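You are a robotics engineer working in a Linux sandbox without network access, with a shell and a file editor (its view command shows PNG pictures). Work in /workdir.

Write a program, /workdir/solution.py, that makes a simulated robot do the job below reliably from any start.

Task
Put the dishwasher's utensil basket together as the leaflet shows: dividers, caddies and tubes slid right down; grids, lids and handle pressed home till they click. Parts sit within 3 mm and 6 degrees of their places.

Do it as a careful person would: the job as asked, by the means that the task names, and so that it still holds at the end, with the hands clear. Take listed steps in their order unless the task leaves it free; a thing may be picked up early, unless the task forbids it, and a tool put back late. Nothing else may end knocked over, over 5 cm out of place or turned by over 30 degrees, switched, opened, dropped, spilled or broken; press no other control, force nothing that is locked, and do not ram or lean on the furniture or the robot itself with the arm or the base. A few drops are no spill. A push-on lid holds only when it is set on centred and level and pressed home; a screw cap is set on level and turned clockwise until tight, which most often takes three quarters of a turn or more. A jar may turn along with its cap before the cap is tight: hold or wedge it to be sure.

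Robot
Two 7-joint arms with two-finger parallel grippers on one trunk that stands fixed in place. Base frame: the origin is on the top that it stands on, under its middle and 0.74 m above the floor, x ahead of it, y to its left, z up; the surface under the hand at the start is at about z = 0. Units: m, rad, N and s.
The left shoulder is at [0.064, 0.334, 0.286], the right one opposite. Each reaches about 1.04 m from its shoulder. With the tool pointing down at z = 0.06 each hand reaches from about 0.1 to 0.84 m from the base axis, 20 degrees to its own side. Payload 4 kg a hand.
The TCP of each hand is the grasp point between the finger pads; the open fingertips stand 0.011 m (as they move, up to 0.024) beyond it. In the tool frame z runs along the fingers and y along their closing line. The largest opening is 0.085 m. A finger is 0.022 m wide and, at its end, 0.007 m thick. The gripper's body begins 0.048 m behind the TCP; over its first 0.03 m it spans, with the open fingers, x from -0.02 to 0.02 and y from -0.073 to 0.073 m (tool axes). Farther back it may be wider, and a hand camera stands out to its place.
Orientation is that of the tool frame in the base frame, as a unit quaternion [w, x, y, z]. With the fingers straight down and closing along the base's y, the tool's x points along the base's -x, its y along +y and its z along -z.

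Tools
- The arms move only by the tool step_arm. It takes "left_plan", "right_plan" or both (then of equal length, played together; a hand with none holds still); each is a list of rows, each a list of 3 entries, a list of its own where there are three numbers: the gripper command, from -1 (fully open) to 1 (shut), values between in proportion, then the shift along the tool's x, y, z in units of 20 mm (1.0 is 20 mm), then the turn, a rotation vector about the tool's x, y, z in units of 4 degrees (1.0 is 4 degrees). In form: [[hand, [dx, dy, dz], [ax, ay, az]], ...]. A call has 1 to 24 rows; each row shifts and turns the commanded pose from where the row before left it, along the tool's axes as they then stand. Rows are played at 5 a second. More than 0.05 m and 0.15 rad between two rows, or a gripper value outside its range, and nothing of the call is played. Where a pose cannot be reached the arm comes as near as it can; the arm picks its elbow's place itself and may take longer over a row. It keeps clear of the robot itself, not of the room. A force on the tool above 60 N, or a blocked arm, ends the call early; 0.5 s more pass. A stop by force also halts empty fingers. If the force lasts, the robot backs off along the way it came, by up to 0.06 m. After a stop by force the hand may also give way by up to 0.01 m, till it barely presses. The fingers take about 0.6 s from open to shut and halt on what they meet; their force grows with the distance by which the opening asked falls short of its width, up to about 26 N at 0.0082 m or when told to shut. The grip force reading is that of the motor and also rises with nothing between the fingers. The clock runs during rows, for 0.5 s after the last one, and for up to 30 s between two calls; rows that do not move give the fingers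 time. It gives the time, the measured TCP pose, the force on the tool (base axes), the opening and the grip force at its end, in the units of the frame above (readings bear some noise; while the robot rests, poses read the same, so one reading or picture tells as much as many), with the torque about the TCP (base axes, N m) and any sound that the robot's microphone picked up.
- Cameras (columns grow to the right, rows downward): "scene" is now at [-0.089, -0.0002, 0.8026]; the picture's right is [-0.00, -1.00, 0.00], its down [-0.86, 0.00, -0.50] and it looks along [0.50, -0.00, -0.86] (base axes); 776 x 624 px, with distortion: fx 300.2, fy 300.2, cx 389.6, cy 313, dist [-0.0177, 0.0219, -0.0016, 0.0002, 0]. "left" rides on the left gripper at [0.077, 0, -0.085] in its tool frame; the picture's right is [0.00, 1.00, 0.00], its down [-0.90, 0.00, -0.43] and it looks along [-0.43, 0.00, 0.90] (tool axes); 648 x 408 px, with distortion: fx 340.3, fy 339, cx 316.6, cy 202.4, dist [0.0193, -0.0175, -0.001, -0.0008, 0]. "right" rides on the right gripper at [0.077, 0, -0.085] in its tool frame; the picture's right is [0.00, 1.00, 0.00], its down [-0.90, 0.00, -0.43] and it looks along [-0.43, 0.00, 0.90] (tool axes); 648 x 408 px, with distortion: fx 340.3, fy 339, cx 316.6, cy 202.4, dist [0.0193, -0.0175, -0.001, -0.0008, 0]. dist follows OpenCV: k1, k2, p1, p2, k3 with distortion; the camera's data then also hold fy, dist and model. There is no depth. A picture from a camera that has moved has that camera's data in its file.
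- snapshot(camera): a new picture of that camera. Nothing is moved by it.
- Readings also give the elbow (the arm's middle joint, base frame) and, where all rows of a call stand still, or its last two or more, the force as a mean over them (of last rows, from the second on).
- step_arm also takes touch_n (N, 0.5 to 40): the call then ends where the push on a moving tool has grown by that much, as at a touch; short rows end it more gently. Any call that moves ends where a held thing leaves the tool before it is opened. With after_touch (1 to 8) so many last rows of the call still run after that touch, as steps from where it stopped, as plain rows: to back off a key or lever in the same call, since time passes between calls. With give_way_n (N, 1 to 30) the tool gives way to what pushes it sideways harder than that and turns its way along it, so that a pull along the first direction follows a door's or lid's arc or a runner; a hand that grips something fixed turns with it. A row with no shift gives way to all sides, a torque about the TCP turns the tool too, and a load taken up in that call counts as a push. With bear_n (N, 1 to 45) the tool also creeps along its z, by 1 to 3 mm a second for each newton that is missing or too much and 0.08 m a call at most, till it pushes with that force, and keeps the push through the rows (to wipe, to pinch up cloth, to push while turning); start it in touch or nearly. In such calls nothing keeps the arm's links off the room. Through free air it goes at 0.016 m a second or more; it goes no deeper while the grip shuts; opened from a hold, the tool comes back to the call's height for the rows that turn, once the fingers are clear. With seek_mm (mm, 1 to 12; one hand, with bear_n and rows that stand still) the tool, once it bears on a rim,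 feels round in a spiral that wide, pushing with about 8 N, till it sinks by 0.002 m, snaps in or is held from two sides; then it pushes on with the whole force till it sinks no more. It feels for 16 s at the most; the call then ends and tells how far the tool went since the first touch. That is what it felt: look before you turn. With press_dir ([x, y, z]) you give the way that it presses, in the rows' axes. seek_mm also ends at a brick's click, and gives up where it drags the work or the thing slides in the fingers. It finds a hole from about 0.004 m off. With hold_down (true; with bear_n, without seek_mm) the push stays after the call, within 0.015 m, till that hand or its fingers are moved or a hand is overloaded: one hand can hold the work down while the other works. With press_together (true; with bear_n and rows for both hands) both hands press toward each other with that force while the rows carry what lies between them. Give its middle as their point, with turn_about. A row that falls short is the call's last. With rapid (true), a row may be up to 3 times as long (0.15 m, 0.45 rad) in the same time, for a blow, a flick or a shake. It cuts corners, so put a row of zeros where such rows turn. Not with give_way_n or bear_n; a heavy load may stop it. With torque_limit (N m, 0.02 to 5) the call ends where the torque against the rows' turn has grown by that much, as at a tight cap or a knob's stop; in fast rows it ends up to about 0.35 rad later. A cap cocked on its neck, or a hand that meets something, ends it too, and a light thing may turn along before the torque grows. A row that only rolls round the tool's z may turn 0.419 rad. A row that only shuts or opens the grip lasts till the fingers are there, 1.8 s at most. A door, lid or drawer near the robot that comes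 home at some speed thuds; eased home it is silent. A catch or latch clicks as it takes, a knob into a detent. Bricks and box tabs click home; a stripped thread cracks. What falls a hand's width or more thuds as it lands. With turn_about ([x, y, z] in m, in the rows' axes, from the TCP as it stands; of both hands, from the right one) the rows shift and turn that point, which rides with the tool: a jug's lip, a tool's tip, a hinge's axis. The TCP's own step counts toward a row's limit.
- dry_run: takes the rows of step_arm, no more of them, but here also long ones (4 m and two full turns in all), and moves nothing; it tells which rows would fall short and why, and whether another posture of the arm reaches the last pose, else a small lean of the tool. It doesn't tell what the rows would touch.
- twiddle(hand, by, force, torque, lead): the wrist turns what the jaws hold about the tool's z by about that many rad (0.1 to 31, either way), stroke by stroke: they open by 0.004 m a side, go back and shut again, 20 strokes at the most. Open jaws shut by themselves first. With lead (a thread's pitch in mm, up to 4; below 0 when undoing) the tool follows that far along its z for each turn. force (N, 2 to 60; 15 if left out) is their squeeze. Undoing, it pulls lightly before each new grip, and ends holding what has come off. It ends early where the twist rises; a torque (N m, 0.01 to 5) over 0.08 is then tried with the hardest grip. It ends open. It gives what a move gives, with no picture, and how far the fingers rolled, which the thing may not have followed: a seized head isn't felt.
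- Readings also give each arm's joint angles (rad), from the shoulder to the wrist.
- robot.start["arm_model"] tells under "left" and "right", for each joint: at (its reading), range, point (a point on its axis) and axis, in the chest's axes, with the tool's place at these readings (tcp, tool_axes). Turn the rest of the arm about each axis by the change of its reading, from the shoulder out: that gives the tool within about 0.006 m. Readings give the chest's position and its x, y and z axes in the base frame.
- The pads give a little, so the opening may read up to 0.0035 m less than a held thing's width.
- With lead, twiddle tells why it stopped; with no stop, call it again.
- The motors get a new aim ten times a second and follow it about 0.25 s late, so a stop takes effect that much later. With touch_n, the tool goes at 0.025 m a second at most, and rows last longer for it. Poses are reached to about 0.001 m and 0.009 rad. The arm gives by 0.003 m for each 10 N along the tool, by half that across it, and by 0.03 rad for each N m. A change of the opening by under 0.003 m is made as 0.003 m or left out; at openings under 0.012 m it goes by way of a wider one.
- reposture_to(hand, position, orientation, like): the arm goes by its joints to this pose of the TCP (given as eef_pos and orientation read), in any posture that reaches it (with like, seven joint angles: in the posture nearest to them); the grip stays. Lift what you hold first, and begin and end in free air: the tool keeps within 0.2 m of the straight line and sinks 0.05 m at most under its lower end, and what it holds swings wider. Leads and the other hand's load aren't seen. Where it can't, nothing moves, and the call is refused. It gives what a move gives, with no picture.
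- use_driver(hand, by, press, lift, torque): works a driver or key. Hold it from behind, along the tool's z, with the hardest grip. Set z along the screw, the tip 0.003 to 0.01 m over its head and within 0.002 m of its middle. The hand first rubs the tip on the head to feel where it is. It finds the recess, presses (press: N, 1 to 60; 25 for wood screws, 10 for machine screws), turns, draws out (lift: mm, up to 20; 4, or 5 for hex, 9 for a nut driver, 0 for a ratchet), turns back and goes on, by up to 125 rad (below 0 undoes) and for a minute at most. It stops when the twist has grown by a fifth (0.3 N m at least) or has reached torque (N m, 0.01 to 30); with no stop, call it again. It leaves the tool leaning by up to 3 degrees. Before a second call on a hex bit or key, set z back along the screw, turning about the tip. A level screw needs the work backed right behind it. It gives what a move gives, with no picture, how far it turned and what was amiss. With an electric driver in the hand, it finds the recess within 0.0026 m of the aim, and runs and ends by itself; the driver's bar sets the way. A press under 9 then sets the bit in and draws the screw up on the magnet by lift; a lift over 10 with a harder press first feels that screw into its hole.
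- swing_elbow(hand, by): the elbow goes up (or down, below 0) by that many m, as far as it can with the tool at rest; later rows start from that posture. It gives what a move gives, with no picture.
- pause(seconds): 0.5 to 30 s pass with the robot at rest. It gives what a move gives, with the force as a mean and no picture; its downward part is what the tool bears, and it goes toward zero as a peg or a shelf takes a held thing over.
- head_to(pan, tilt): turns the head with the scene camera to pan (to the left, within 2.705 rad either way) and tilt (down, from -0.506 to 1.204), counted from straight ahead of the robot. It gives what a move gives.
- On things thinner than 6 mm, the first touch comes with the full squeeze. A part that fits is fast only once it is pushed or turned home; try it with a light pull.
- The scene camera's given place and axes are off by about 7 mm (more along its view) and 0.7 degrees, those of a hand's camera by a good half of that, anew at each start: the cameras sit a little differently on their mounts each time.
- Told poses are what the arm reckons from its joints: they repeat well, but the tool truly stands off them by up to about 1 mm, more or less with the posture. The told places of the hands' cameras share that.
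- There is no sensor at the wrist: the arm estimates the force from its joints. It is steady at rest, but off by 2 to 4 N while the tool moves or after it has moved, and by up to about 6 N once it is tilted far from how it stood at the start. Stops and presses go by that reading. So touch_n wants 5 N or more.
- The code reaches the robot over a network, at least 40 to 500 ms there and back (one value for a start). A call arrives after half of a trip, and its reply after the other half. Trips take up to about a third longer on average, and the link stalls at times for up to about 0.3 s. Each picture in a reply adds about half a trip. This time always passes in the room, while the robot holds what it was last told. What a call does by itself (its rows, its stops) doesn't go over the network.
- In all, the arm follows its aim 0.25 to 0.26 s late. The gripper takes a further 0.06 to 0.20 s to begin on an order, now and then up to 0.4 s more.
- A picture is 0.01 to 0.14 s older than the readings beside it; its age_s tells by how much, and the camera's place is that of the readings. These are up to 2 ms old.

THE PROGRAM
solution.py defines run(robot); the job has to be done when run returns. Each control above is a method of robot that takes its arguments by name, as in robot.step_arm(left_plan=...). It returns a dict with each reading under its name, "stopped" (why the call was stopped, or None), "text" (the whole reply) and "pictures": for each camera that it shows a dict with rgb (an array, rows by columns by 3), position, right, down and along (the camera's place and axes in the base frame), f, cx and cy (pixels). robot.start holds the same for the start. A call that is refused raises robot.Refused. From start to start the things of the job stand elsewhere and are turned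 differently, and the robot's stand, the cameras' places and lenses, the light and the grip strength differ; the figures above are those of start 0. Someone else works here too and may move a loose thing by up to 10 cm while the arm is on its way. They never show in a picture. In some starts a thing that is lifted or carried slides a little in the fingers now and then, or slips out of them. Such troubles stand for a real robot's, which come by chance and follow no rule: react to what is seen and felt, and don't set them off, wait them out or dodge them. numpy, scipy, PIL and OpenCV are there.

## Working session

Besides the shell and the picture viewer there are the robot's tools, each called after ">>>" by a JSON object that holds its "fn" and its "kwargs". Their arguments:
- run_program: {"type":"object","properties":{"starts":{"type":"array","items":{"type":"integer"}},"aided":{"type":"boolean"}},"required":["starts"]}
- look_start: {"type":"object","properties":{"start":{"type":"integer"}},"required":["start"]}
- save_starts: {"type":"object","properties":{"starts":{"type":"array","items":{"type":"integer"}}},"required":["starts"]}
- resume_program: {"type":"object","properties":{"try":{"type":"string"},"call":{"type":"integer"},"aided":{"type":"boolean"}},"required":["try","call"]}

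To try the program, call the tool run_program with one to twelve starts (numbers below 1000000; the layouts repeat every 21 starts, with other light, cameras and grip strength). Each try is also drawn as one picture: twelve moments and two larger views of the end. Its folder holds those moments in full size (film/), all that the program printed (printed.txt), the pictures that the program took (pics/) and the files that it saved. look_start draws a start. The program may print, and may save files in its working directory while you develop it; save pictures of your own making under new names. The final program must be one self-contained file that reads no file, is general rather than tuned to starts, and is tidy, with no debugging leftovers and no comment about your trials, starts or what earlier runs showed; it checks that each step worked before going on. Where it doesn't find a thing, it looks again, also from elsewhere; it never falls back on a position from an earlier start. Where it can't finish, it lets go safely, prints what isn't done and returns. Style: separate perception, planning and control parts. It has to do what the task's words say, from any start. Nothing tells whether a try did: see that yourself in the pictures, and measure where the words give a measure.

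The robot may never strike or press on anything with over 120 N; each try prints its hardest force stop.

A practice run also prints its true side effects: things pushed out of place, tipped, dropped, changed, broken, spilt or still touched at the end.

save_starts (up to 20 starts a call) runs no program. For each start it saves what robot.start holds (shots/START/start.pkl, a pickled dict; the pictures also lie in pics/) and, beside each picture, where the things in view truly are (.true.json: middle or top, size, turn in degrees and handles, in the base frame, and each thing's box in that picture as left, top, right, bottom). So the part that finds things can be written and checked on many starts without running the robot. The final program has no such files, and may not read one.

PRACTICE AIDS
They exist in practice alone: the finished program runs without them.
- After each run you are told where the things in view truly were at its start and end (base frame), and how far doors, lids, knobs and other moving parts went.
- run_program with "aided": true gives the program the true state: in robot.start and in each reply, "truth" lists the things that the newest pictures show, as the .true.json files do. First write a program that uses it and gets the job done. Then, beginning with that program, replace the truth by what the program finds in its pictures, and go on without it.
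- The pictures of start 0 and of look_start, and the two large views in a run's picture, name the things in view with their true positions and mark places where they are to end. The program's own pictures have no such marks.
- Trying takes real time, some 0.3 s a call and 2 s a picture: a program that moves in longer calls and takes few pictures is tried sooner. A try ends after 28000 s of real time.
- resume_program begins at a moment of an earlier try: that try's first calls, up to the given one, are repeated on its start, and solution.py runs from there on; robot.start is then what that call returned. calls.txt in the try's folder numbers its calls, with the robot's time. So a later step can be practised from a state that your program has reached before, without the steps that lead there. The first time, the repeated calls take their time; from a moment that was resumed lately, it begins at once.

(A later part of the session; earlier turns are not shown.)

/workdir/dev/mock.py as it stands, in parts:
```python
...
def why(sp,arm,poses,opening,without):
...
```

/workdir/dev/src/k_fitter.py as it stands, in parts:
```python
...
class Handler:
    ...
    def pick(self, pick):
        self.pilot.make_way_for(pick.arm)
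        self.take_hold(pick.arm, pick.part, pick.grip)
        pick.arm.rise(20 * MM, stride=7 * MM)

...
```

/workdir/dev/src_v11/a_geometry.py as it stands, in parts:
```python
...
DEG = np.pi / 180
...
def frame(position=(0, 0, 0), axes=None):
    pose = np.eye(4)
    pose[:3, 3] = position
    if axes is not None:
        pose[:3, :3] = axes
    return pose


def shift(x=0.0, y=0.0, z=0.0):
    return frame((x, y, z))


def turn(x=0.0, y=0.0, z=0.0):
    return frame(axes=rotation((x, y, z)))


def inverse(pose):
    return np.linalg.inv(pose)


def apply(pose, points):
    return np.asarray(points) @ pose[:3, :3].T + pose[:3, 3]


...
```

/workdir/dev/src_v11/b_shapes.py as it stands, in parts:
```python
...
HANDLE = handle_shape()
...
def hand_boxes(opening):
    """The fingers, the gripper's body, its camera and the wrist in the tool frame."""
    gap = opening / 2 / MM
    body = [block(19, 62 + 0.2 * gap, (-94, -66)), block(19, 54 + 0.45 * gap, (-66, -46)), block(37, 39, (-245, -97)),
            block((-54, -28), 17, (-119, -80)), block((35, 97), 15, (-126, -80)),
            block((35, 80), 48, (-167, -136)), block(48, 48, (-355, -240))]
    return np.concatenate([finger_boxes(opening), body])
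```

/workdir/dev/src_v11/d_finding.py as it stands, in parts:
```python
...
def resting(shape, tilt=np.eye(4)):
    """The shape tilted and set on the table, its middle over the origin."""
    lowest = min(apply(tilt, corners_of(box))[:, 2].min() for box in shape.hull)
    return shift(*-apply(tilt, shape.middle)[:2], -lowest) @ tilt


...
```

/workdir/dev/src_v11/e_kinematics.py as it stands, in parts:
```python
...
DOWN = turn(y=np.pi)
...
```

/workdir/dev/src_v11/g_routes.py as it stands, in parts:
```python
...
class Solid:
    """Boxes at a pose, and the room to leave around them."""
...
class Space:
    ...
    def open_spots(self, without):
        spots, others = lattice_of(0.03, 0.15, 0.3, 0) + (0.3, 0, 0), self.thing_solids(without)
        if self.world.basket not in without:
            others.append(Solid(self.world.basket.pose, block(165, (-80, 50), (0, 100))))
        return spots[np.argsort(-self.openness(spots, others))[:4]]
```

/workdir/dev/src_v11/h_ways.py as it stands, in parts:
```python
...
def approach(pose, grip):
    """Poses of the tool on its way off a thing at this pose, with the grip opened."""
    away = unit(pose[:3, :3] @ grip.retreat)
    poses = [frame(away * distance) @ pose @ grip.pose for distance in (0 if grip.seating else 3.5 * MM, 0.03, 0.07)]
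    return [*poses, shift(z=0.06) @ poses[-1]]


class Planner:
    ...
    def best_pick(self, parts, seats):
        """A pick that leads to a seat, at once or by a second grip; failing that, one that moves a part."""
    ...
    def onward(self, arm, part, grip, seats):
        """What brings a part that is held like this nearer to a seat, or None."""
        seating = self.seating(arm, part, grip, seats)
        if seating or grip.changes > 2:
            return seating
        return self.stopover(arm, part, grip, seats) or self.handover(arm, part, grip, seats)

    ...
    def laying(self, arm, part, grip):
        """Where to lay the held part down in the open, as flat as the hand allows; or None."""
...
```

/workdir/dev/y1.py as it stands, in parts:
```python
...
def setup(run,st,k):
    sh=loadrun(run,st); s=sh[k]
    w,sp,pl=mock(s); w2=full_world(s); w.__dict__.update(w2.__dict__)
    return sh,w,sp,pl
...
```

```bash
cd /workdir/dev; cat src/h_ways.py; cat z1.sh; cat z1.py; cat ed.py; cat y1.py
```

```text
from g_routes import *  #DEV


# ======================================================================
# Planning: how a part gets to its seat
# ======================================================================

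MEETING_PLACE = np.array([0.36, 0.0, 0.27])
POURING_LEAN, POURING_ANGLE = 50, 145      # degrees, of the hand on the basket and of the basket


@dataclass
class Pick:
    arm: object
    part: Body
    grip: Grip
    cost: float


@dataclass
class Placing:
    """Where a held part goes next: into a seat, into the other hand or, with neither, onto the table."""
    goal: np.ndarray        # in the frame of the seat's host, or else in the base frame
    cost: float
    seat: Seat = None
    taking: Grip = None


def cheapest(options):
    return min((option for option in options if option and option.cost < np.inf),
               key=lambda option: option.cost, default=None)


def approach(pose, grip):
    """Poses of the tool on its way off a thing at this pose, with the grip opened."""
    away = unit(pose[:3, :3] @ grip.retreat)
    poses = [frame(away * distance) @ pose @ grip.pose for distance in (0 if grip.seating else 3.5 * MM, 0.03, 0.07)]
    return [*poses, shift(z=0.06) @ poses[-1]]


class Planner:
    def __init__(self, world, space):
        self.world, self.space = world, space
        self.failed = []        # poses of the tool at which something went wrong

    def failures_at(self, tool, reach=8 * MM, turned=8 * DEG):
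        gaps = [gap_between(tool, pose) for pose in self.failed]
        return sum(distance < reach and angle < turned for distance, angle in gaps)

    def picks(self, part, grips):
        """The ways to take hold of the part with these grips."""
        itself = [Solid(part.pose, part.shape.hull, 0.3 * MM)]
        around = [TABLE, *self.space.thing_solids([part])]
        obstacles = {arm: self.space.obstacles(arm, [part], parked=True) for arm in self.space.arms}
        for grip in grips:
            poses = approach(part.pose, grip)
            if not (clear([Solid(poses[0], finger_boxes(grip.width))], around)
                    and clear((Solid(pose, hand_boxes(grip.opening)) for pose in poses), itself)):
                continue
            ways = []
            for arm in self.space.arms:
                across = 1.5 * (part.middle[1] * arm.kinematics.shoulder[1] < -0.03)
                effort = self.space.effort(arm, poses, obstacles[arm], grip.opening)
                ways += [Pick(arm, part, grip, grip.cost + across + effort)] if effort < np.inf else []
            yield from sorted(ways, key=lambda way: way.cost)

    def direct_pick(self, part, seats):
        """The best way to take the part straight to one of the seats, or None."""
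        ways = []
        for pick in self.picks(part, seating_grips(part.shape)):
            if not ways or pick.cost < cheapest(ways).cost:
                seating = self.seating(pick.arm, part, pick.grip, seats)
                setbacks = 3 * self.failures_at(part.pose @ pick.grip.pose)
                ways += [replace(pick, cost=pick.cost + seating.cost + setbacks)] if seating else []
        return cheapest(ways)

    def best_pick(self, parts, seats):
        """A pick that leads to a seat, at once or by a second grip; failing that, one that moves a part."""
        direct, fallback = cheapest(self.direct_pick(part, seats) for part in parts), None
        if direct:
            return direct
        for part in sorted(parts, key=is_upright):
            if self.failures_at(frame(part.middle), 50 * MM, np.pi) > 1:
                continue
            grips = [grip for grip in pinches(part) if not self.failures_at(part.pose @ grip.pose, 20 * MM)]
            fallback = fallback or next(self.picks(part, grips), None)
            useful = (grip for grip in grips if self.stands_up(part, grip) or any(self.takings(part, grip)))
            for pick in islice(self.picks(part, useful), 30):
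                if self.onward(pick.arm, part, pick.grip, seats):
                    return pick
        return fallback

    def onward(self, arm, part, grip, seats):
        """What brings a part that is held like this nearer to a seat, or None."""
        seating = self.seating(arm, part, grip, seats)
        if seating or grip.changes > 2:
            return seating
        return self.stopover(arm, part, grip, seats) or self.handover(arm, part, grip, seats)

    def seating(self, arm, part, grip, seats):
        if not grip.seating:
            return None
        obstacles, ways = self.space.obstacles(arm, [part], parked=True), []
        loose = self.space.thing_solids([part, *self.world.assembly])
        for seat, way in product(seats, HANDLING[part.shape].turns):
            goal = seat.pose @ way
            pose = self.world.host(seat).pose @ goal
            if not clear([Solid(pose, part.shape.bounds + [0 * UP, UP])], loose, -4 * MM):
                continue
            effort = self.space.effort(arm, approach(pose, grip), obstacles, grip.width + 10 * MM)
            camera_outward = part.shape is LID and (goal @ grip.pose)[0, 0] > 0
            failures = self.failures_at(pose @ grip.pose)
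            ways += [Placing(goal, effort + 2 * camera_outward + 3 * failures, seat)] if failures < 2 else []
        return cheapest(ways)

    @staticmethod
    def stands_up(part, grip):
        """Whether the part can be stood on the table from this grip."""
        return not HANDLING[part.shape].plate and Solid(grip.pose, hand_boxes(grip.opening)).low[2] > 1 * MM

    def effort_to_leave(self, arm, grip, goal, obstacles):
        """How awkward it is to leave a held thing at this pose."""
        if self.failures_at(goal @ grip.pose, 20 * MM):
            return np.inf
        return self.space.effort(arm, approach(goal, grip), obstacles, grip.opening)

    def stopover(self, arm, part, grip, seats):
        """Where to stand the part so that it can be taken straight to a seat from there, or None."""
        if not self.stands_up(part, grip):
            return None
        obstacles, start = self.space.obstacles(arm, [part], parked=True), part.pose
        for spot in self.space.open_spots([part]):
            ways = []
            for yaw in range(0, 360, 45):
                part.pose = goal = frame(spot) @ turn(z=yaw * DEG)
                effort = self.effort_to_leave(arm, grip, goal, obstacles)
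                if effort < np.inf and clear([Solid(goal, part.shape.bounds)], self.space.thing_solids([part]), 8 * MM):
                    pick = self.direct_pick(part, seats)
                    ways += [Placing(goal, effort + pick.cost)] if pick else []
            part.pose = start
            if ways:
                return cheapest(ways)
        return None

    @staticmethod
    def takings(part, grip):
        """The seating grips that a second hand can take while the first one has this grip."""
        first = [Solid(grip.backed(share), hand_boxes(opening))
                 for share, opening in ((0, grip.width), (0, grip.opening), (0.5, grip.opening))]
        for taking in seating_grips(part.shape)[:10]:
            *near, far = (Solid(taking.backed(share), hand_boxes(taking.opening)) for share in (0, 0.5, 1, 2))
            if clear(near, first, 8 * MM) and clear([far], first[:1], 26 * MM):
                yield taking

    def handover(self, arm, part, grip, seats):
        """Where in the air the other hand can take the part over and go on to a seat, or None."""
        taker = self.space.other(arm)
        takings = (taking for taking in self.takings(part, grip) if self.seating(taker, part, taking, seats))
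        obstacles = {each: self.space.obstacles(each, [part], parked=True) for each in (arm, taker)}
        across = unit(taker.kinematics.shoulder - arm.kinematics.shoulder)
        ways = []
        for taking, axes in product(islice(takings, 2), Rotation.random(1500, 0).as_matrix()):
            giving_way, taking_way = axes @ grip.pose[:3, 2], axes @ taking.pose[:3, 2]
            if max(giving_way[2], taking_way[2]) > 0.15 or unit(giving_way - taking_way) @ across < 0.75:
                continue
            goal = frame(MEETING_PLACE, axes) @ frame(-part.shape.middle)
            paths = {arm: [goal @ grip.backed(share) for share in (0, 2)],
                     taker: [goal @ taking.backed(share) for share in (0, 1, 2)]}
            effort = sum(self.space.effort(each, paths[each], obstacles[each], WIDEST) for each in paths)
            if effort < np.inf and not self.failures_at(paths[arm][0], 60 * MM, 25 * DEG):
                giving, coming = (arm_solids(each, each.kinematics.solve(paths[each][0]), WIDEST) for each in paths)
                if clear(giving[:2], coming, 40 * MM) and clear(coming[:2], giving, 40 * MM):
                    ways.append(Placing(goal, taking.cost + effort + giving_way[2] + taking_way[2], taking=taking))
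        return cheapest(ways)

    def laying(self, arm, part, grip):
        """Where to lay the held part down in the open, as flat as the hand allows; or None."""
        obstacles = self.space.obstacles(arm, [part], parked=True)
        roll = 50 * DEG * (HANDLING[part.shape].plate and grip.width < 20 * MM)
        tilt = frame(axes=(turn(x=roll) @ DOWN @ inverse(grip.pose))[:3, :3])
        rest = resting(part.shape, np.eye(4) if self.stands_up(part, grip) and grip.seating else tilt)
        rest = shift(z=max(0.0, -Solid(rest @ grip.pose, hand_boxes(grip.width)).low[2])) @ rest
        for spot in self.space.open_spots([part]):
            goals = [frame(spot) @ turn(z=yaw * DEG) @ rest for yaw in range(0, 360, 30)]
            way = cheapest(Placing(goal, self.effort_to_leave(arm, grip, goal, obstacles)) for goal in goals
                           if clear([Solid(goal, part.shape.bounds)], self.space.thing_solids([part])))
            if way:
                return way.goal
        return None

    def dragging(self, part):
        """A pick with shut fingers that drags a part into the open, and the shift to make; or None."""
        others = [Solid(solid.pose, solid.boxes) for solid in (*self.space.thing_solids([part]), MAST)]
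        moves = []

        def is_free(move):
            return clear([Solid(frame(move + 3 * MM * UP) @ part.pose, part.shape.hull)], others)

        for direction in (rotation((0, 0, angle))[:, 0] for angle in np.radians(range(0, 360, 15))):
            moves += takewhile(is_free, (direction * length for length in np.arange(10, 160, 10) * MM))
        if not moves:
            return None
        lengths = np.linalg.norm(moves, axis=1).clip(0, 0.1)
        move = moves[np.argmax(self.space.openness(part.middle * (1, 1, 0) + moves, others) + 0.4 * lengths)]
        grips = []
        for lean, yaw in product((0, 20, -20, 40, -40), range(0, 360, 45)):
            tool = frame(part.middle) @ turn(z=yaw * DEG) @ turn(y=lean * DEG) @ DOWN @ shift(z=-fingertip(0))
            while separation(tool, finger_boxes(20 * MM), part.pose, part.shape.bounds[None]) < 1 * MM:
                tool = shift(z=2 * MM) @ tool
            grips.append(Grip(inverse(part.pose) @ tool, 0.0, part.pose[2, :3] * 50 * MM, abs(lean) / 20))
        for pick in self.picks(part, [grip for grip in grips if not self.failures_at(part.pose @ grip.pose)]):
            if self.can_shift(pick, frame(move) @ part.pose, [part]):
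                return pick, move
        return None

    def can_shift(self, pick, goal, without):
        obstacles = self.space.obstacles(pick.arm, without, parked=True)
        return self.effort_to_leave(pick.arm, pick.grip, goal, obstacles) < 2

    def basket_spots(self, near, in_the_way):
        """Poses of the basket, the nearest first, clear of these solids and with room for what will hang on it."""
        world = self.world
        early = {*INNER_PARTS, *(seat.shape for seat in world.next_seats())}
        others = self.space.thing_solids([*world.assembly, *(part for shape in early for part in world.loose(shape))])
        taken = [(inverse(world.basket.pose) @ body.pose, body.shape.bounds) for body in world.assembly]
        needed = []
        for seat in world.seats:
            if HANDLING[seat.shape].railed and not seat.part:
                grip = seating_grips(seat.shape)[0]
                needed += [(seat.pose, seat.shape.bounds), (seat.pose @ grip.pose, hand_boxes(grip.opening))]
        moves = [(x, y, yaw * DEG) for x, y in lattice_of(5 * MM, 0.12, 0.09) for yaw in (0, 8, -8, 16, -16)]
        moves.sort(key=lambda move: np.hypot(*move[:2]) + 0.12 * abs(move[2]))
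        for extra, (x, y, yaw) in [(1.5 * MM, moves[0]), *product((7 * MM, 2 * MM), moves)]:
            pose = shift(x, y) @ near @ turn(z=yaw) if x or y or yaw else near
            if all(clear((Solid(pose @ place, boxes) for place, boxes in room), obstacles, extra)
                   for room, obstacles in ((taken, in_the_way), (needed, others))):
                yield pose

    def basket_slide(self, in_the_way):
        """A pick with which to slide the basket to where it has room, and that pose; None if it may stay."""
        basket, assembly = self.world.basket, self.world.assembly
        if next(self.basket_spots(basket.pose, in_the_way), basket.pose) is basket.pose:
            return None
        goal = next(self.basket_spots(basket.pose, in_the_way + self.space.thing_solids(assembly)), None)
        grips = [grip for grip in pinches(basket, leans=[0])
                 if abs(grip.pose[1, 1]) > 0.9 and not self.failures_at(basket.pose @ grip.pose, 25 * MM, np.pi)]
        return next(((pick, goal) for pick in self.picks(basket, grips)
                     if goal is not None and self.can_shift(pick, goal, assembly)), None)

    def basket_return(self, arm, place):
        """Where to stand the held basket: at that place, unless something lies there now."""
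        pick, spots = Pick(arm, arm.load, arm.grip, 0.0), self.basket_spots(place, self.space.thing_solids())
        return next((pose for pose in islice(spots, 200) if self.can_shift(pick, pose, [])), place)

    def pouring(self):
        """A pick of the basket, a spot on the table and the tool's poses that tip it out there; or None."""
        basket = self.world.basket
        grips = [grip for grip in pinches(basket, leans=(POURING_LEAN, -POURING_LEAN))
                 if abs(grip.pose[1, 1]) > 0.9 and not self.failures_at(basket.pose @ grip.pose, 35 * MM, np.pi)]
        picks, spots = list(islice(self.picks(basket, grips), 24)), self.space.open_spots([basket])
        for height, pick in product((25 * MM, 60 * MM, 100 * MM), picks):
            obstacles, ways = self.space.obstacles(pick.arm, [basket], parked=True), []
            around = [*obstacles, base_solid(pick.arm)]
            for spot, yaw in product(spots, range(0, 360, 20)):
                poses = pouring_poses(frame(spot + UP * height) @ turn(z=yaw * DEG), np.sign(pick.grip.pose[0, 2]))
                tools = [pose @ pick.grip.pose for pose in poses]
                if (clear((Solid(pose, basket.shape.bounds) for pose in poses[::-1]), around, 10 * MM)
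                        and not self.failures_at(tools[0], 60 * MM, 30 * DEG)):
                    ways.append((self.space.effort(pick.arm, tools, obstacles, pick.grip.width), spot, tools))
            effort, spot, tools = min(ways, key=lambda way: way[0], default=(np.inf, None, None))
            if effort < np.inf:
                return pick, spot, tools
        return None


def pouring_poses(spot, end):
    """Poses that tip the basket over its end (1 or -1) towards the spot's x, and then draw it off."""
    lip, poses = np.array([end * BASKET.bounds[1, 0], 0, BASKET.bounds[1, 2]]), []
    for angle in np.radians(np.linspace(POURING_LEAN, POURING_ANGLE, 8)):
        tipped = turn(y=angle) @ turn(z=np.pi * (end < 0)) @ frame(-lip)
        height = np.interp(angle, (POURING_LEAN * DEG, np.pi / 2), (80 * MM, 0))
        poses.append(spot @ shift(z=height - Solid(tipped, BASKET.bounds).low[2]) @ tipped)
    return [*poses, poses[-1] @ shift(z=-90 * MM)]
#!/bin/bash
export OMP_NUM_THREADS=1 OPENBLAS_NUM_THREADS=1
python3 z1.py "$1" 0 > /tmp/z0.txt 2>&1 & python3 z1.py "$1" 1 > /tmp/z1.txt 2>&1; wait
cat /tmp/z0.txt /tmp/z1.txt | sort -k2 -n > /tmp/z.txt; grep -v "^ok" /tmp/z.txt; grep -c "^ok" /tmp/z.txt; awk '{s+=$NF} END {print s/NR " s each"}' /tmp/z.txt
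"""z1.py part-name-or-all half : offline find_tumbled on cases.pkl"""
from z0 import *
import d_finding
def err(body,truth):
    if not truth: return 999
    return min(np.linalg.norm(body.middle-t['centre']) for t in truth)/MM
cases=pickle.load(open('cases.pkl','rb')); sel=sys.argv[1]; half=int(sys.argv[2])
todo=[i for i,c in enumerate(cases) if sel in ('all',c[3]) or str(i) in sel.split(',')]
for i in todo[half::2] if half<2 else todo:
    c=cases[i]; shape,views,W,spot,truth=load_case(c); LOG.clear(); t0=time.process_time()
    n=max(1,len(truth)); found=find_by_holes(views,W,area_around(spot,0.2),n) if shape is DIVIDER else []
    if len(found)<n: found+=find_tumbled(views,shape,W+found,area_around(spot,0.2),n-len(found))
    inb=['B' if box_distance(apply(inverse(W[0].pose),np.array([t['centre']])),BASKET.bounds[None])[0]<0 else '' for t in truth]
    es=[err(b,truth) for b in found]; verdict='WRONG' if any(e>4 for e in es) else 'ok' if len(es)==len(truth) else 'MISS'
    print(verdict,i,c[0],c[1],c[2][0],shape.name,' '.join(f"{i}z{t['centre'][2]/MM:.0f}t{t['tilt']}" for t,i in zip(truth,inb)),'|',
          ' ; '.join(f"sup{s:.2f} rough{err(Body(shape,p[0]),truth):.0f} "+' '.join(f"{m:.2f}:{err(b,truth):.0f}" for b,m in sorted(r,key=lambda x:-x[1])[:2]) for s,p,r in LOG[:2]),f'{time.process_time()-t0:.0f}s',flush=True)
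def sub(path, old, new):
    path=('/workdir/dev/src/'+path.replace('.py','')+'.py') if '/' not in path else path
    s=open(path).read()
    assert s.count(old)==1, (path, s.count(old), old)
    open(path,'w').write(s.replace(old,new))
def between(path, start, end, new):
    """replaces from `start` up to (not including) `end`"""
    path=('/workdir/dev/src/'+path.replace('.py','')+'.py') if '/' not in path else path
    s=open(path).read()
    assert s.count(start)==1, (path, s.count(start), start)
    i=s.index(start); j=s.index(end,i+1) if end else len(s)
    open(path,'w').write(s[:i]+new+s[j:])
from mock import *
from v2 import full_world
np.set_printoptions(precision=2,suppress=True)
def setup(run,st,k):
    sh=loadrun(run,st); s=sh[k]
    w,sp,pl=mock(s); w2=full_world(s); w.__dict__.update(w2.__dict__)
    return sh,w,sp,pl
def blockers(sp,arm,j,extra=0):
    obs=sp.obstacles(arm); out=[]
    for i,s in enumerate(arm_solids(arm,j)):
        for k,o in enumerate(obs+[base_solid(arm),arm_solids(arm,j)[0]]*(i>1)):
            if s.meets(o,extra): out.append(f'solid {i} obstacle {k}/{len(obs)} at {np.round((o.low+o.high)/2,2)} sep {s.gap(o)*1e3:.1f}')
    return out
if __name__=='__main__':
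  for st,k in ((17,275),(18,95),(19,125)):
    sh,w,sp,pl=setup(21,st,k)
    t=time.time(); pick,spot,poses=pl.pouring(); arm=pick.arm; print(st,'basket',w.basket.middle,heading(w.basket.pose)/DEG,arm.name,spot,time.time()-t)
    o=sp.other(arm); o.joints=o.kinematics.solve(park_pose(o))
    goal=sp.raised(arm,w.basket.pose@pick.grip.backed()); j=arm.kinematics.solve(goal)
    print(' goal',goal[:3,3],goal[:3,2],j,j is not None and blockers(sp,arm,j), 'from',arm.joints)
    print(' route',sp.route(arm,goal))
    arm.load,arm.grip,arm.opening=w.basket,pick.grip,0.003
    arm.joints=arm.kinematics.solve(sp.raised(arm,w.basket.pose@pick.grip.pose)); print(' lifted',arm.joints)
    goal=sp.raised(arm,poses[0]@pick.grip.pose); j=arm.kinematics.solve(goal)
    print(' goal',goal[:3,3],goal[:3,2],j,j is not None and blockers(sp,arm,j)); print(' route',sp.route(arm,goal))
```

```bash
cd /workdir/dev; cp -r src src_v12; grep -n "GIVEN" -B12 ../runs/040_start115/log.txt | cut -c1-220 | tail -40; grep -n "GivenUp" ../runs/040_start11*/log.txt | cut -c1-200
```

```text
473-3339.7 c1238 p276   recheck tube 0.75 [ 0.5 -0.7 -7.2  2.8 -4.1  0.4]
474-3339.7 c1238 p276   recheck tray 0.39 [ 1.5  0.1 -0.1  0.   0.2 -0.2]
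475-3339.7 c1238 p276 world basket(436,157,59|108) leaflet(606,165,132|-0) tube(506,126,39|19) tray(329,453,3|86) tray(340,-179,4|90) handle(383,370,80|86) caddy(391,281,44|107) caddy(475,32,44|-71) tube(187,53,15|75)
476-3339.7 c1238 p276 drag left [0.187 0.053 0.015] [0.1 0.  0. ] 0.0
477-3339.7 c1238 p276   route right 2
478-3361.5 c1244 p277 see tube 0.71 [-0.2  0.7  2.2 -2.7  3.3 -1. ] truth[0.8, 0.0, -1.2, 48.1] tilt 90
479-3365.9 c1247 p278 see tube 0.66 [ -0.3   0.    0.4 -19.2   3.9   0.3] truth[-0.1, -2.3, -2.8, 71.8] tilt 90
480-3365.9 c1247 p278 TROUBLE the tube isn't as it was
481-3405.6 c1261 p282   follow basket 0.69 [-0.3  0.   0.1 -0.   0.  -0. ] truth[1.5, 0.2, 9.0, -0.5] tilt 0
482-3405.6 c1261 p282   recheck tube 0.67 [ 0.4 -0.8 -3.6 -1.  -6.1  2.6]
483-3405.6 c1261 p282   recheck tray 0.28 [ 0.7  0.   0.   0.   0.2 -0.2]
484-3405.6 c1261 p282 world basket(436,157,59|108) leaflet(606,165,132|-0) tube(505,126,39|19) tray(329,453,3|86) tray(340,-179,4|90) handle(383,370,80|86) caddy(391,281,44|107) caddy(474,32,44|-71) tube(187,52,14|88)
485:3405.6 c1261 p282 GIVEN UP a tube could not be put in
```

```bash
cd /workdir/dev; cat src/c_vision.py | sed -n 1,337p
```

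```text
from b_shapes import *  #DEV


# ======================================================================
# Perception: pictures and model fitting
# ======================================================================

# Spans of warmth, greenness and brightness, all from the logarithms of red, green and blue.
COLOURS = {
    "yellow": ((0.3, 9), (0.14, 9), (0, 9)),
    "orange": ((0.66, 9), (-0.18, 0.16), (0, 9)),
    "teal": ((-9, -0.19), (0.15, 9), (0, 9)),
    "blue": ((-9, -0.26), (-9, 0.07), (0, 9)),
    "brown": ((0.14, 0.62), (-0.15, 0.06), (3.2, 4.6)),
    "white": ((-0.15, 0.15), (-0.06, 0.07), (4.35, 9)),
    "grey": ((-0.2, 0.11), (-0.06, 0.06), (3.6, 9)),
    "dark": ((-0.28, 0.11), (-0.07, 0.07), (3.3, 4.6)),
}
FINEST = 0.6 * MM     # the shapes are no truer than this, however small a pixel is
TINT_AXES = np.array([[0.955, -0.105, -0.85], [-0.585, 1.115, -0.53], [1 / 3, 1 / 3, 1 / 3]], np.float32)


def colour_map(rgb):
    """Warmth, greenness and brightness of each pixel, after taking out the colour cast."""
    smooth = cv2.GaussianBlur(rgb.astype(np.float32), (0, 0), 0.8)
    pixels = cv2.GaussianBlur(smooth, (0, 0), 1.3)[::4, ::4].reshape(-1, 3)
    tints, usual = np.log(pixels[pixels.min(1) > 25]) @ TINT_AXES[:2].T, np.array([0.1, 0.035])
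    cast = usual
    for _ in range(8):
        weights = np.exp(-0.5 * (((tints - cast) / (0.05, 0.025)) ** 2).sum(1))
        cast = usual + 0.8 * weights @ (tints - usual) / (weights.sum() + 1)
    gains = np.exp(np.linalg.solve(TINT_AXES, np.r_[cast, 0]))
    return (np.log(smooth / gains.astype(np.float32) + 10) @ TINT_AXES.T).transpose(2, 0, 1)


class Body:
    """A shape at a pose."""

    def __init__(self, shape, pose):
        self.shape, self.pose = shape, pose

    @property
    def middle(self):
        return apply(self.pose, self.shape.middle)


class View:
    """One picture, with its camera and the robot parts that hide some of it."""

    def __init__(self, picture, mount=np.eye(4), blinds=()):
        self.rgb = np.ascontiguousarray(picture["rgb"])
        axes = squared_up(np.column_stack([picture[key] for key in ("right", "down", "along")]))
        self.told = frame(picture["position"], axes)
        self.pose = self.told @ mount
        self.focal = np.array([picture["f"], picture.get("fy", picture["f"])])
        self.centre = np.array([picture["cx"], picture["cy"]])
        self.distortion = np.array(picture.get("dist", np.zeros(5)), float)
        self.size = np.array(self.rgb.shape[1::-1])
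        self.blinds = list(blinds)

    def project(self, points):
        local = ((points - self.pose[:3, 3]) @ self.pose[:3, :3]).astype(np.float32)
        depth = np.maximum(local[..., 2], 1e-3)
        x, y = (np.clip(local[..., k] / depth, -1.6, 1.6) for k in (0, 1))
        k1, k2, p1, p2, k3 = self.distortion.tolist()
        r = x * x + y * y
        radial = 1 + r * (k1 + r * (k2 + r * k3))
        bent = np.stack([x * radial + 2 * p1 * x * y + p2 * (r + 2 * x * x),
                         y * radial + p1 * (r + 2 * y * y) + 2 * p2 * x * y], -1)
        return bent * self.focal + self.centre

    def rays(self, pixels):
        """The directions in which these pixels look, in the camera's frame and with a depth of one."""
        flat = cv2.undistortPoints(((pixels - self.centre) / self.focal)[:, None], np.eye(3), self.distortion)
        return np.column_stack([flat[:, 0], np.ones(len(flat))])

    def slopes(self, points):
        """Change of each point's pixel with its place: N x 2 x 3."""
        axes = self.pose[:3, :3]
        local = (points - self.pose[:3, 3]) @ axes
        depth = local[:, 2, None, None]
        return self.focal[:, None] * (axes.T[:2] - local[:, :2, None] / depth * axes[:, 2]) / depth

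    def covers(self, points, margin=3):
        pixels = self.project(points)
        ahead = (points - self.pose[:3, 3]) @ self.pose[:3, 2] > 0.02
        return ahead & np.all((pixels > margin) & (pixels < self.size - 1 - margin), axis=-1)

    def pixel_size(self, point):
        return np.linalg.norm(point - self.pose[:3, 3]) / self.focal[0]

    @cached_property
    def tones(self):
        return cv2.GaussianBlur(np.log(self.rgb.astype(np.float32) + 25), (0, 0), 0.7)

    @cached_property
    def tints(self):
        return colour_map(self.rgb)

    @lru_cache(maxsize=24)
    def likeness(self, colours):
        """How much each pixel looks like one of these colours, 0 to 1."""
        shares = [[0.5 + 0.5 * np.tanh(np.minimum(values - low, high - values) / softness)
                   for values, (low, high), softness in zip(self.tints, COLOURS[colour], (0.05, 0.025, 0.15))]
                  for colour in colours]
        return np.prod(shares, axis=1).max(0).astype(np.float32)

    @cached_property
    def edge_field(self):
        """Strength and direction of the edge at each pixel, as a vector at twice its angle."""
        dx, dy = (cv2.Sobel(self.tones, cv2.CV_32F, *order, scale=1 / 8) for order in ((1, 0), (0, 1)))
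        xx, yy, xy = (dx * dx).sum(2), (dy * dy).sum(2), (dx * dy).sum(2)
        return np.dstack([xx - yy, 2 * xy]) / (xx + yy + 0.07 ** 2)[..., None]

    @cached_property
    def texture(self):
        """How full of edges each pixel's neighbourhood is, 0 to 1."""
        return np.minimum(1, 3 * cv2.GaussianBlur(np.linalg.norm(self.edge_field, axis=2), (0, 0), 3))

    @cached_property
    def hollows(self):
        """How much each pixel belongs to a small patch that is darker than all around it, 0 to 1."""
        brightness = cv2.GaussianBlur(self.tones.mean(2), (0, 0), 0.6)
        depth = cv2.morphologyEx(brightness, cv2.MORPH_BLACKHAT, cv2.getStructuringElement(cv2.MORPH_ELLIPSE, (13, 13)))
        return depth / np.maximum(cv2.dilate(depth, np.ones((5, 5))), 0.15)

    @lru_cache(maxsize=10)
    def guide(self, colours, blur):
        """Blurred edge field (two channels) and colour likeness, for searching."""
        return cv2.GaussianBlur(np.dstack([self.edge_field, self.likeness(colours)]), (0, 0), max(blur, 0.5))


def sample(image, pixels):
    pixels = pixels.astype(np.float32)
    return cv2.remap(image, pixels[..., 0], pixels[..., 1], cv2.INTER_LINEAR,
                     borderMode=cv2.BORDER_REPLICATE)


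def hidden_by(boxes, eye, points, slack):
    """Which points lie more than `slack` behind a box, as seen from the eye."""
    rays = points - eye
    enter, leave = ray_spans(eye, rays, boxes)
    limit = 1 - slack / np.linalg.norm(rays, axis=1, keepdims=True)
    return np.any((enter < leave - 1e-4) & (enter < limit) & (leave > 0), axis=1)


def may_hide(eye, other, body):
    line, to_other = body.middle - eye, other.middle - eye
    nearest = line * np.clip(to_other @ line / (line @ line), 0, 1)
    return np.linalg.norm(to_other - nearest) < other.shape.radius + body.shape.radius


def in_sight(view, body, points, others):
    """Which of the body's own points (in its frame) the view shows."""
    placed = apply(body.pose, points)
    seen = view.covers(placed)
    eye = view.pose[:3, 3]
    blockers = [(body.pose, body.shape.hull, 8 * MM), (body.pose, body.shape.bars, 0.4 * MM)]
    blockers += [(other.pose, other.shape.hull, 0.8 * MM) for other in others
                 if other is not body and may_hide(eye, other, body)]
    blockers += [(pose, boxes, 0.0) for pose, boxes in view.blinds]
    for pose, boxes, slack in blockers:
        if seen.any():
            into = inverse(pose)
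            seen[seen] = ~hidden_by(boxes, apply(into, eye), apply(into, placed[seen]), slack)
    return seen


def thinned(indices, most):
    return indices if len(indices) <= most else np.sort(np.random.default_rng(0).choice(indices, most, False))


class Edges:
    """The edges of a body that one view should show."""

    def __init__(self, view, body, others=(), main_only=False, most=900):
        shape = body.shape
        sight = unit(apply(inverse(body.pose), view.pose[:3, 3]) - shape.points)
        facing = np.einsum("nkj,nj->nk", shape.normals, sight)
        contour = (facing.max(1) > 0) & (facing.min(1) <= 0)
        crease = (facing.min(1) > 0) & shape.main & ~shape.smooth
        across = np.abs((sight * shape.directions).sum(1)) < 0.93
        open_holes = ((np.abs(facing) * shape.outer).max(1) > 0.15) & (not main_only)
        wanted = (contour | crease) & across & (shape.main | open_holes)
        picked = thinned(np.flatnonzero(wanted), 3 * most)
        picked = picked[in_sight(view, body, shape.points[picked], others)]
        self.index = thinned(picked, most)
        self.view, self.body = view, body
        self.contour = contour[self.index]
        self.locate()
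        pixel = view.pixel_size(self.places.mean(0)) if len(self) else FINEST
        self.scale = np.clip(FINEST / pixel, 1, 2)

    def __len__(self):
        return len(self.index)

    def locate(self, pose=None):
        """Places, pixels and outward picture normals of the edge points."""
        pose = self.body.pose if pose is None else pose
        shape, axes = self.body.shape, pose[:3, :3]
        self.places = apply(pose, shape.points[self.index])
        self.pixels = self.view.project(self.places)
        self.slopes = self.view.slopes(self.places)
        along = unit(np.einsum("nij,nj->ni", self.slopes, shape.directions[self.index] @ axes.T))
        outward = np.einsum("nij,nj->ni", self.slopes, shape.normals[self.index].sum(1) @ axes.T)
        across = along[:, ::-1] * (1, -1)
        self.across = across * np.where((across * outward).sum(1) < 0, -1, 1)[:, None]

    def match(self, reach):
        """Offset (pixels, outward) of the picture's edge from each point; nan where none."""
        if not len(self):
            return np.zeros(0)
        reach = round(2 * reach * self.scale) / 2
        steps = np.arange(-reach - 2, reach + 2.01, 0.5)
        line = self.pixels[:, None] + self.across[:, None] * steps[:, None]
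        along = self.across[:, None, ::-1] * (1.2, -1.2)
        profile = sum(sample(self.view.tones, line + k * along) for k in (-1, 0, 1)) / 3
        strength = np.linalg.norm(profile[:, 2:] - profile[:, :-2], axis=2)
        left, mid, right = strength[:, 1:-3], strength[:, 2:-2], strength[:, 3:-1]
        likeness = sample(self.view.likeness(self.body.shape.colours), line)
        falling = (likeness[:, :-6] - likeness[:, 6:]) * self.contour[:, None]
        steps = steps[3:-3]
        merit = (mid >= left) * (mid > right) * (mid > 0.022) * mid / (mid + 0.08)
        merit = merit * np.clip(0.6 + 2 * falling, 0, 1) * np.exp(-0.5 * (steps / reach) ** 2)
        rows, best = np.arange(len(self)), merit.argmax(1)
        left, mid, right = left[rows, best], mid[rows, best], right[rows, best]
        offsets = steps[best] + 0.25 * (right - left) / np.maximum(2 * mid - left - right, 1e-6)
        return np.where(merit[rows, best] > 0.05, offsets, np.nan)


def face_places(view, body, others=(), most=200):
    shape = body.shape
    sight = unit(apply(inverse(body.pose), view.pose[:3, 3]) - shape.face_points)
    picked = thinned(np.flatnonzero((sight * shape.face_normals).sum(1) > 0.15), 3 * most)
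    picked = thinned(picked[in_sight(view, body, shape.face_points[picked], others)], most)
    return apply(body.pose, shape.face_points[picked])


class Play:
    """The freedom of a pose in a fit: a twist about a frame, and its likely size."""

    def __init__(self, about, spread):
        self.about, self.spread, self.twist = about, np.asarray(spread, float), np.zeros(6)

    def motion(self):
        return self.about @ frame(self.twist[:3], rotation(self.twist[3:])) @ inverse(self.about)


def twist_rows(about, places, pulls):
    axes = about[:3, :3]
    return np.hstack([pulls @ axes, np.cross(places - about[:3, 3], pulls) @ axes])


def fit(views, plays, others=(), view_spread=None, mount_spread=None, reaches=(3, 2, 1.5), main_only=False):
    """Moves the bodies (keys of `plays`) onto the edges in the views.

    With `view_spread` (one per view) the cameras may move too, and with `mount_spread`
    all of them by one common twist, which is returned as a pose.
    """
    starts = {item: item.pose for item in (*plays, *views)}
    own = [Play(np.eye(4), spread) for spread in view_spread or ()]
    mount = [Play(np.eye(4), mount_spread)] if mount_spread is not None else []
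    unknowns = [*dict.fromkeys(plays.values()), *own, *mount]
    column = {play: slice(6 * k, 6 * k + 6) for k, play in enumerate(unknowns)}
    stiffness = np.concatenate([play.spread for play in unknowns]) ** -2.0
    for reach in reaches:
        seen = [(k, Edges(view, body, [*others, *plays], main_only))
                for k, view in enumerate(views) for body in plays]
        found = [(k, edges, edges.pixels + edges.across * edges.match(reach)[:, None]) for k, edges in seen]
        for _ in range(4):
            normal = np.diag(stiffness)
            load = -stiffness * np.concatenate([play.twist for play in unknowns])
            for k, edges, targets in found:
                good = ~np.isnan(targets[:, 0])
                if good.sum() < 4:
                    continue
                misses = ((targets - edges.pixels) * edges.across).sum(1)[good]
                pulls = np.einsum("ni,nij->nj", edges.across, edges.slopes)[good]
                rows = np.zeros((len(misses), len(stiffness)))
                play = plays[edges.body]
                rows[:, column[play]] = twist_rows(play.about, edges.places[good], pulls)
                for camera_play in own[k:k + 1] + mount:
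                    rows[:, column[camera_play]] = -twist_rows(edges.view.pose, edges.places[good], pulls)
                weights = 4 / (1 + len(misses) / 80) / (1 + (misses / (0.4 * reach * edges.scale)) ** 2)
                normal += rows.T @ (rows * weights[:, None])
                load += rows.T @ (misses * weights)
            step = np.linalg.solve(normal, load)
            for play in unknowns:
                play.twist = play.twist + step[column[play]]
            for body, play in plays.items():
                body.pose = play.motion() @ starts[body]
            for k, view in enumerate(views):
                view.pose = starts[view]
                for camera_play in mount + own[k:k + 1]:
                    view.pose = view.pose @ camera_play.motion()
            for _, edges, _ in found:
                edges.locate()
    return mount[0].motion() if mount else None


def agreement(views, body, others=(), main_only=False):
    """Share of the body's edges in sight that the pictures confirm, and their number."""
    seen = [Edges(view, body, others, main_only) for view in views]
    offsets = np.concatenate([edges.match(2.0) / edges.scale for edges in seen])
    return (float(np.nan_to_num(np.exp(-offsets ** 2 / 1.2)).mean()) if len(offsets) else 0.0), len(offsets)


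def search(views, body, poses, shifts, step, others=(), main_only=True):
    """Scores each of the poses at each of the shifts, which lie `step` apart."""
    scores = np.zeros((len(poses), len(shifts)))
    shifts = np.asarray(shifts, np.float32)
    others = [other for other in others if other is not body]
    for view in views:
        blur = 0.45 * step / view.pixel_size(body.middle)
        guide = view.guide(body.shape.colours, round(2 * blur) / 2)
        likeness = np.ascontiguousarray(guide[..., 2])
        for row, pose in zip(scores, poses):
            trial = Body(body.shape, pose)
            edges = Edges(view, trial, others, main_only, most=160)
            faces = face_places(view, trial, others, most=80)
            if len(edges) < 10 or not len(faces):
                continue
            moved = view.project(edges.places[:, None] + shifts)
            nx, ny = edges.across.T
            along = sample(guide, moved)
            line = (nx * nx - ny * ny) @ along[..., 0] + (2 * nx * ny) @ along[..., 1]
            rim = edges.across[:, None] * (1 + blur)
            contrast = edges.contour @ (sample(likeness, moved - rim) - sample(likeness, moved + rim))
            filled = sample(likeness, view.project(faces[:, None] + shifts))
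            row += (line + contrast) / (len(edges) + 20) + 0.5 * filled.mean(0)
    return scores / len(views)


def lattice_of(step, *half_spans):
    """All shifts, `step` apart, within the half spans along x, y and z."""
    ticks = [step * np.arange(-round(span / step), round(span / step) + 1) for span in half_spans]
    return np.stack(np.meshgrid(*ticks, indexing="ij"), -1).reshape(-1, len(ticks))
```

```bash
cd /workdir/dev; grep -n "GIVEN" -B14 ../runs/040_start113/log.txt | cut -c1-260 | tail -40; cat mock.py
```

```text
266-1350.3 c601 p128 TROUBLE no hand gets at the caddy lid
267-1350.3 c601 p128 TROUBLE no camera gets near enough to the place
268-1350.3 c601 p128 TROUBLE no hand gets at the caddy lid
269-1350.3 c601 p128 TROUBLE no camera gets near enough to the place
270-1350.3 c601 p128 TROUBLE no hand gets at the caddy lid
271-1350.3 c601 p128 TROUBLE no camera gets near enough to the place
272-1350.3 c601 p128 TROUBLE no hand gets at the caddy lid
273:1350.3 c601 p128 GIVEN UP a caddy lid could not be put in
--
480-3034.1 c1071 p256   seated? tube 0.0 truth[3.3, 104.7, 0.1, 0.1] tilt 0
481-3034.1 c1071 p256   tumbled tube 1.13 0.35 0.42 [0.137 0.992 0.142] 131 truth[-252.9, 885.3, 101.5, -13.5] tilt 0
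482-3034.1 c1071 p256   tumbled tube 0.48 0.33 0.47 [0.021 1.069 0.043] 137 truth[-369.3, 961.6, 2.9, 104.8] tilt 0
483-3034.1 c1071 p256 world basket(450,159,59|-91) leaflet(609,224,133|1) caddy(452,28,44|-91) tube(392,108,39|179) tray(342,-178,5|90) tray(328,444,4|-89) handle(389,371,82|-89) caddy(456,290,35|89) tube(21,1069,43|-76)
484-3034.1 c1071 p256 == tube left from [0.021 1.069 0.043] PINCH23 lean 46 cost 3.4
485-3073.4 c1076 p257 see tube 0.54 [ 39.  -66.9   1.9   1.1  -0.7 -16.3] truth[-330.4, 902.9, 4.4, 88.3] tilt 0
486-3079.7 c1080 p258 see tube 0.58 [-34.   31.4  -0.3  -1.6  -1.2   4.3] truth[-402.1, 990.2, 2.2, 108.9] tilt 0
487-3079.7 c1080 p258 TROUBLE the tube isn't as it was
488-3079.7 c1080 p258 == tube left from [-0.012  1.097  0.042] PINCH23 lean 45 cost 4.4
489-3089.4 c1084 p259 see tube 0.57 [ 44.9 -67.    1.6  -1.1  -1.8 -19.8] truth[-357.8, 931.5, 3.1, 88.9] tilt 0
490-3089.4 c1084 p259 TROUBLE the tube isn't as it was
491-3089.4 c1084 p259 == tube left from [0.032 1.038 0.043] PINCH23 lean 39 cost 4.9
492-3098.7 c1089 p260 see tube 0.56 [   2.   -23.5    1.8 -115.6  -11.  -135.9] truth[-356.4, 903.3, 5.8, -93.1] tilt 0
493-3098.7 c1089 p260 TROUBLE the tube isn't as it was
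494:3098.7 c1089 p260 GIVEN UP a tube could not be put in
--
534-3486.3 c1221 p297 == handle left from [0.533 0.272 0.082] seat lean 1 cost 0.0
535-3514.0 c1226 p298 see handle 0.43 [14.3 28.  -0.   0.4 -1.2 -8.8] truth[8.9, 27.1, 50.3, -9.6] tilt 90
536-3519.2 c1229 p299 see handle 0.32 [-1.  -0.1  0.8 -0.1  0.1 -1.6] truth[-4.6, -0.6, 51.2, -2.4] tilt 90
537-3519.2 c1229 p299 TROUBLE the handle isn't where it was
538-3545.6 c1242 p303   follow basket 0.74 [-0.3 -0.2 -0.1 -0.  -0.   0. ] truth[1.2, 0.9, 8.8, 0.1] tilt 0
539-3545.6 c1242 p303   recheck handle 0.35 [-0.7 -0.  -0.4 -0.2  0.2  0.2]
540-3545.6 c1242 p303   recheck tray 0.62 [-0.4 -0.   0.6  0.3 -0.   0. ]
541-3545.6 c1242 p303   seated? handle 0.05 truth[-82.9, -112.6, 50.6, 87.0] tilt 90
542-3545.6 c1242 p303   tumbled handle 0.18 0.29 0.75 [0.537 0.274 0.032] 90 truth[0.4, 1.3, -0.1, 0.1] tilt 90
543-3545.6 c1242 p303 world basket(450,159,59|-91) leaflet(609,224,133|1) caddy(452,28,44|-91) tube(392,108,39|179) tray(342,-178,6|90) tray(326,444,3|-89) caddy(456,290,35|89) tube(34,1010,46|86) handle(537,274,32|2)
544-3545.6 c1242 p303 == handle left from [0.537 0.274 0.032] PINCH14 lean 20 cost 2.9
545-3563.2 c1247 p304 see handle 0.69 [-0.  -0.2  0.2  0.2 -0.   0. ] truth[0.3, 1.0, 0.4, 0.3] tilt 90
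546-3569.8 c1250 p304 gripped 0.014 [ 0.5  0.1 -0.3  0.3 -0.  -0.1]
547-3571.2 c1251 p304   -> LAY None None None
548:3571.2 c1251 p304 GIVEN UP there is no room to lay the handle down
from sh import *
class MockArm:
    def __init__(s,name,shot):
        s.name=name; s.kinematics=KIN[name]; s.joints=np.array(shot['joints'][name]); s.opening=shot['openings'][name]; s.load=None; s.grip=None
        s.pose=s.aim=s.kinematics.forward(s.joints)[0]
        s.camera=frame((0.077,0,-0.085),squared_up(np.column_stack([[0,1,0],[-0.9,0,-0.43],[-0.43,0,0.9]])))
    @property
    def held(s): return inverse(s.grip.pose)
def mock(shot):
    w=World(); w.things=world_of(shot); w.basket=w.things[0]
    sp=Space(w,[MockArm(n,shot) for n in ('left','right')]); sp.unknown=[]
    return w,sp,Planner(w,sp)
def why(sp,arm,poses,opening,without):
    obs=sp.obstacles(arm,without,parked=True); j=None
    for n,pose in enumerate(poses):
        j=arm.kinematics.solve(pose,j)
        if j is None: return f'no ik at {n}'
        for i,s in enumerate(arm_solids(arm,j,opening)):
            for k,o in enumerate(obs+[base_solid(arm)]*(i>1)):
                if s.meets(o): return f'pose {n} solid {i} obstacle {k}/{len(obs)} at {np.round((o.low+o.high)/2,2)} sep {s.gap(o)*1e3:.1f}'
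    return 'ok'
```

```bash
cd /workdir/dev; cat > w1.py <<'EOF'
from y1 import *
sh,w,sp,pl=setup(40,113,303)
print([ (b.shape.name,np.round(b.middle,3)) for b in w.things])
part=[b for b in w.things if b.shape is HANDLE]
if not part:
    sh,w,sp,pl=setup(40,113,304); part=[b for b in w.things if b.shape is HANDLE]
part=part[0]; print(part.middle, part.pose)
seats=[s for s in w.seats if s.shape is HANDLE]
t=time.time(); pick=pl.best_pick([part],seats); print(time.time()-t,pick and (pick.arm.name,pick.grip.pose,pick.grip.width))
arm,grip=pick.arm,pick.grip
print('onward',pl.onward(arm,part,grip,seats))
print('laying',pl.laying(arm,part,grip))
for roll in (50,25,0,-25,-50,-70,70):
    tilt = frame(axes=(turn(x=roll*DEG) @ DOWN @ inverse(grip.pose))[:3, :3])
    rest = resting(part.shape, tilt)
    rest = shift(z=max(0.0, -Solid(rest @ grip.pose, hand_boxes(grip.width)).low[2])) @ rest
    print(roll, 'height', apply(rest,part.shape.middle)[2], 'low', Solid(rest,part.shape.bounds).low[2], 'hand', Solid(rest @ grip.pose, hand_boxes(grip.opening)).low[2])
    for spot in sp.open_spots([part])[:1]:
        for yaw in range(0,360,60):
            goal=frame(spot)@turn(z=yaw*DEG)@rest
            print('   ',spot,yaw,why(sp,arm,approach(goal,grip),grip.opening,[part]))
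EOF
python3 w1.py; sed -n 1,243p src/b_shapes.py | grep -n "HANDLE\|TUBE" 
```

```text
[('basket', array([0.45, 0.16, 0.06])), ('leaflet', array([0.61, 0.22, 0.13])), ('caddy', array([0.45, 0.03, 0.04])), ('tube', array([0.39, 0.11, 0.04])), ('tray', array([ 0.34, -0.18,  0.01])), ('tray', array([0.33, 0.44, 0.  ])), ('caddy', array([0.46, 0.29, 0.04])), ('tube', array([0.03, 1.01, 0.05])), ('handle', array([0.53, 0.27, 0.08]))]
[0.53 0.27 0.08] [[ 1.   -0.02 -0.03  0.54]
 [ 0.02  1.   -0.    0.27]
 [ 0.03  0.    1.    0.  ]
 [ 0.    0.    0.    1.  ]]
0.12029623985290527 ('left', array([[-0.  ,  1.  ,  0.  , -0.  ],
       [ 1.  ,  0.  , -0.  ,  0.  ],
       [-0.  ,  0.  , -1.  ,  0.15],
       [ 0.  ,  0.  ,  0.  ,  1.  ]]), 0.01)
onward Placing(goal=array([[1., 0., 0., 0.],
       [0., 1., 0., 0.],
       [0., 0., 1., 0.],
       [0., 0., 0., 1.]]), cost=0.0, seat=Seat(shape=<b_shapes.Shape object at 0x7f7111619ba0>, pose=array([[1., 0., 0., 0.],
       [0., 1., 0., 0.],
       [0., 0., 1., 0.],
       [0., 0., 0., 1.]]), on=None, part=None, clicked=False), taking=None)
laying [[-0.32  0.87  0.38  0.24]
 [-0.56 -0.5   0.66  0.01]
 [ 0.77  0.    0.64  0.  ]
 [ 0.    0.    0.    1.  ]]
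50 height 0.0512240687522947 low -0.0025323496985142774 hand 0.06336308616969383
    [0.27 0.06 0.  ] 0 no ik at 3
    [0.27 0.06 0.  ] 60 no ik at 2
    [0.27 0.06 0.  ] 120 pose 0 solid 2 obstacle 6/16 at [0.45 0.16 0.06] sep -8.4
    [0.27 0.06 0.  ] 180 no ik at 0
    [0.27 0.06 0.  ] 240 no ik at 0
    [0.27 0.06 0.  ] 300 pose 0 solid 0 obstacle 1/16 at [-0.03  0.    0.42] sep -79.7
25 height 0.07123790862058565 low -0.0013970693702159975 hand 0.10600207514245788
    [0.27 0.06 0.  ] 0 ok
    [0.27 0.06 0.  ] 60 ok
    [0.27 0.06 0.  ] 120 ok
    [0.27 0.06 0.  ] 180 ok
    [0.27 0.06 0.  ] 240 no ik at 0
    [0.27 0.06 0.  ] 300 pose 0 solid 1 obstacle 1/16 at [-0.03  0.    0.42] sep -3.6
0 height 0.07790287387778946 low 0.0 hand 0.1267528098976458
    [0.27 0.06 0.  ] 0 ok
    [0.27 0.06 0.  ] 60 ok
    [0.27 0.06 0.  ] 120 ok
    [0.27 0.06 0.  ] 180 ok
    [0.27 0.06 0.  ] 240 ok
    [0.27 0.06 0.  ] 300 ok
-25 height 0.07123790862058565 low -0.0013970693702159975 hand 0.10600207514245788
    [0.27 0.06 0.  ] 0 ok
    [0.27 0.06 0.  ] 60 no ik at 0
    [0.27 0.06 0.  ] 120 pose 0 solid 1 obstacle 1/16 at [-0.03  0.    0.42] sep -3.6
    [0.27 0.06 0.  ] 180 ok
    [0.27 0.06 0.  ] 240 ok
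    [0.27 0.06 0.  ] 300 ok
-50 height 0.0512240687522947 low -0.0025323496985142774 hand 0.06336308616969383
    [0.27 0.06 0.  ] 0 no ik at 0
    [0.27 0.06 0.  ] 60 no ik at 0
    [0.27 0.06 0.  ] 120 pose 0 solid 0 obstacle 1/16 at [-0.03  0.    0.42] sep -79.7
    [0.27 0.06 0.  ] 180 no ik at 3
    [0.27 0.06 0.  ] 240 no ik at 2
    [0.27 0.06 0.  ] 300 pose 0 solid 2 obstacle 6/16 at [0.45 0.16 0.06] sep -8.4
-70 height 0.02805389102034192 low -0.0031063867720970972 hand 0.011528713024710875
    [0.27 0.06 0.  ] 0 ok
    [0.27 0.06 0.  ] 60 no ik at 0
    [0.27 0.06 0.  ] 120 pose 0 solid 0 obstacle 1/16 at [-0.03  0.    0.42] sep -141.6
    [0.27 0.06 0.  ] 180 no ik at 0
    [0.27 0.06 0.  ] 240 no ik at 0
    [0.27 0.06 0.  ] 300 pose 0 solid 1 obstacle 7/16 at [0.61 0.22 0.13] sep -37.4
70 height 0.02805389102034192 low -0.0031063867720970972 hand 0.011528713024710875
    [0.27 0.06 0.  ] 0 no ik at 0
    [0.27 0.06 0.  ] 60 no ik at 0
    [0.27 0.06 0.  ] 120 pose 0 solid 1 obstacle 7/16 at [0.61 0.22 0.13] sep -37.4
    [0.27 0.06 0.  ] 180 ok
    [0.27 0.06 0.  ] 240 no ik at 0
    [0.27 0.06 0.  ] 300 pose 0 solid 0 obstacle 1/16 at [-0.03  0.    0.42] sep -141.6
210:HANDLE = handle_shape()
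212:TUBE = tube_shape()
```

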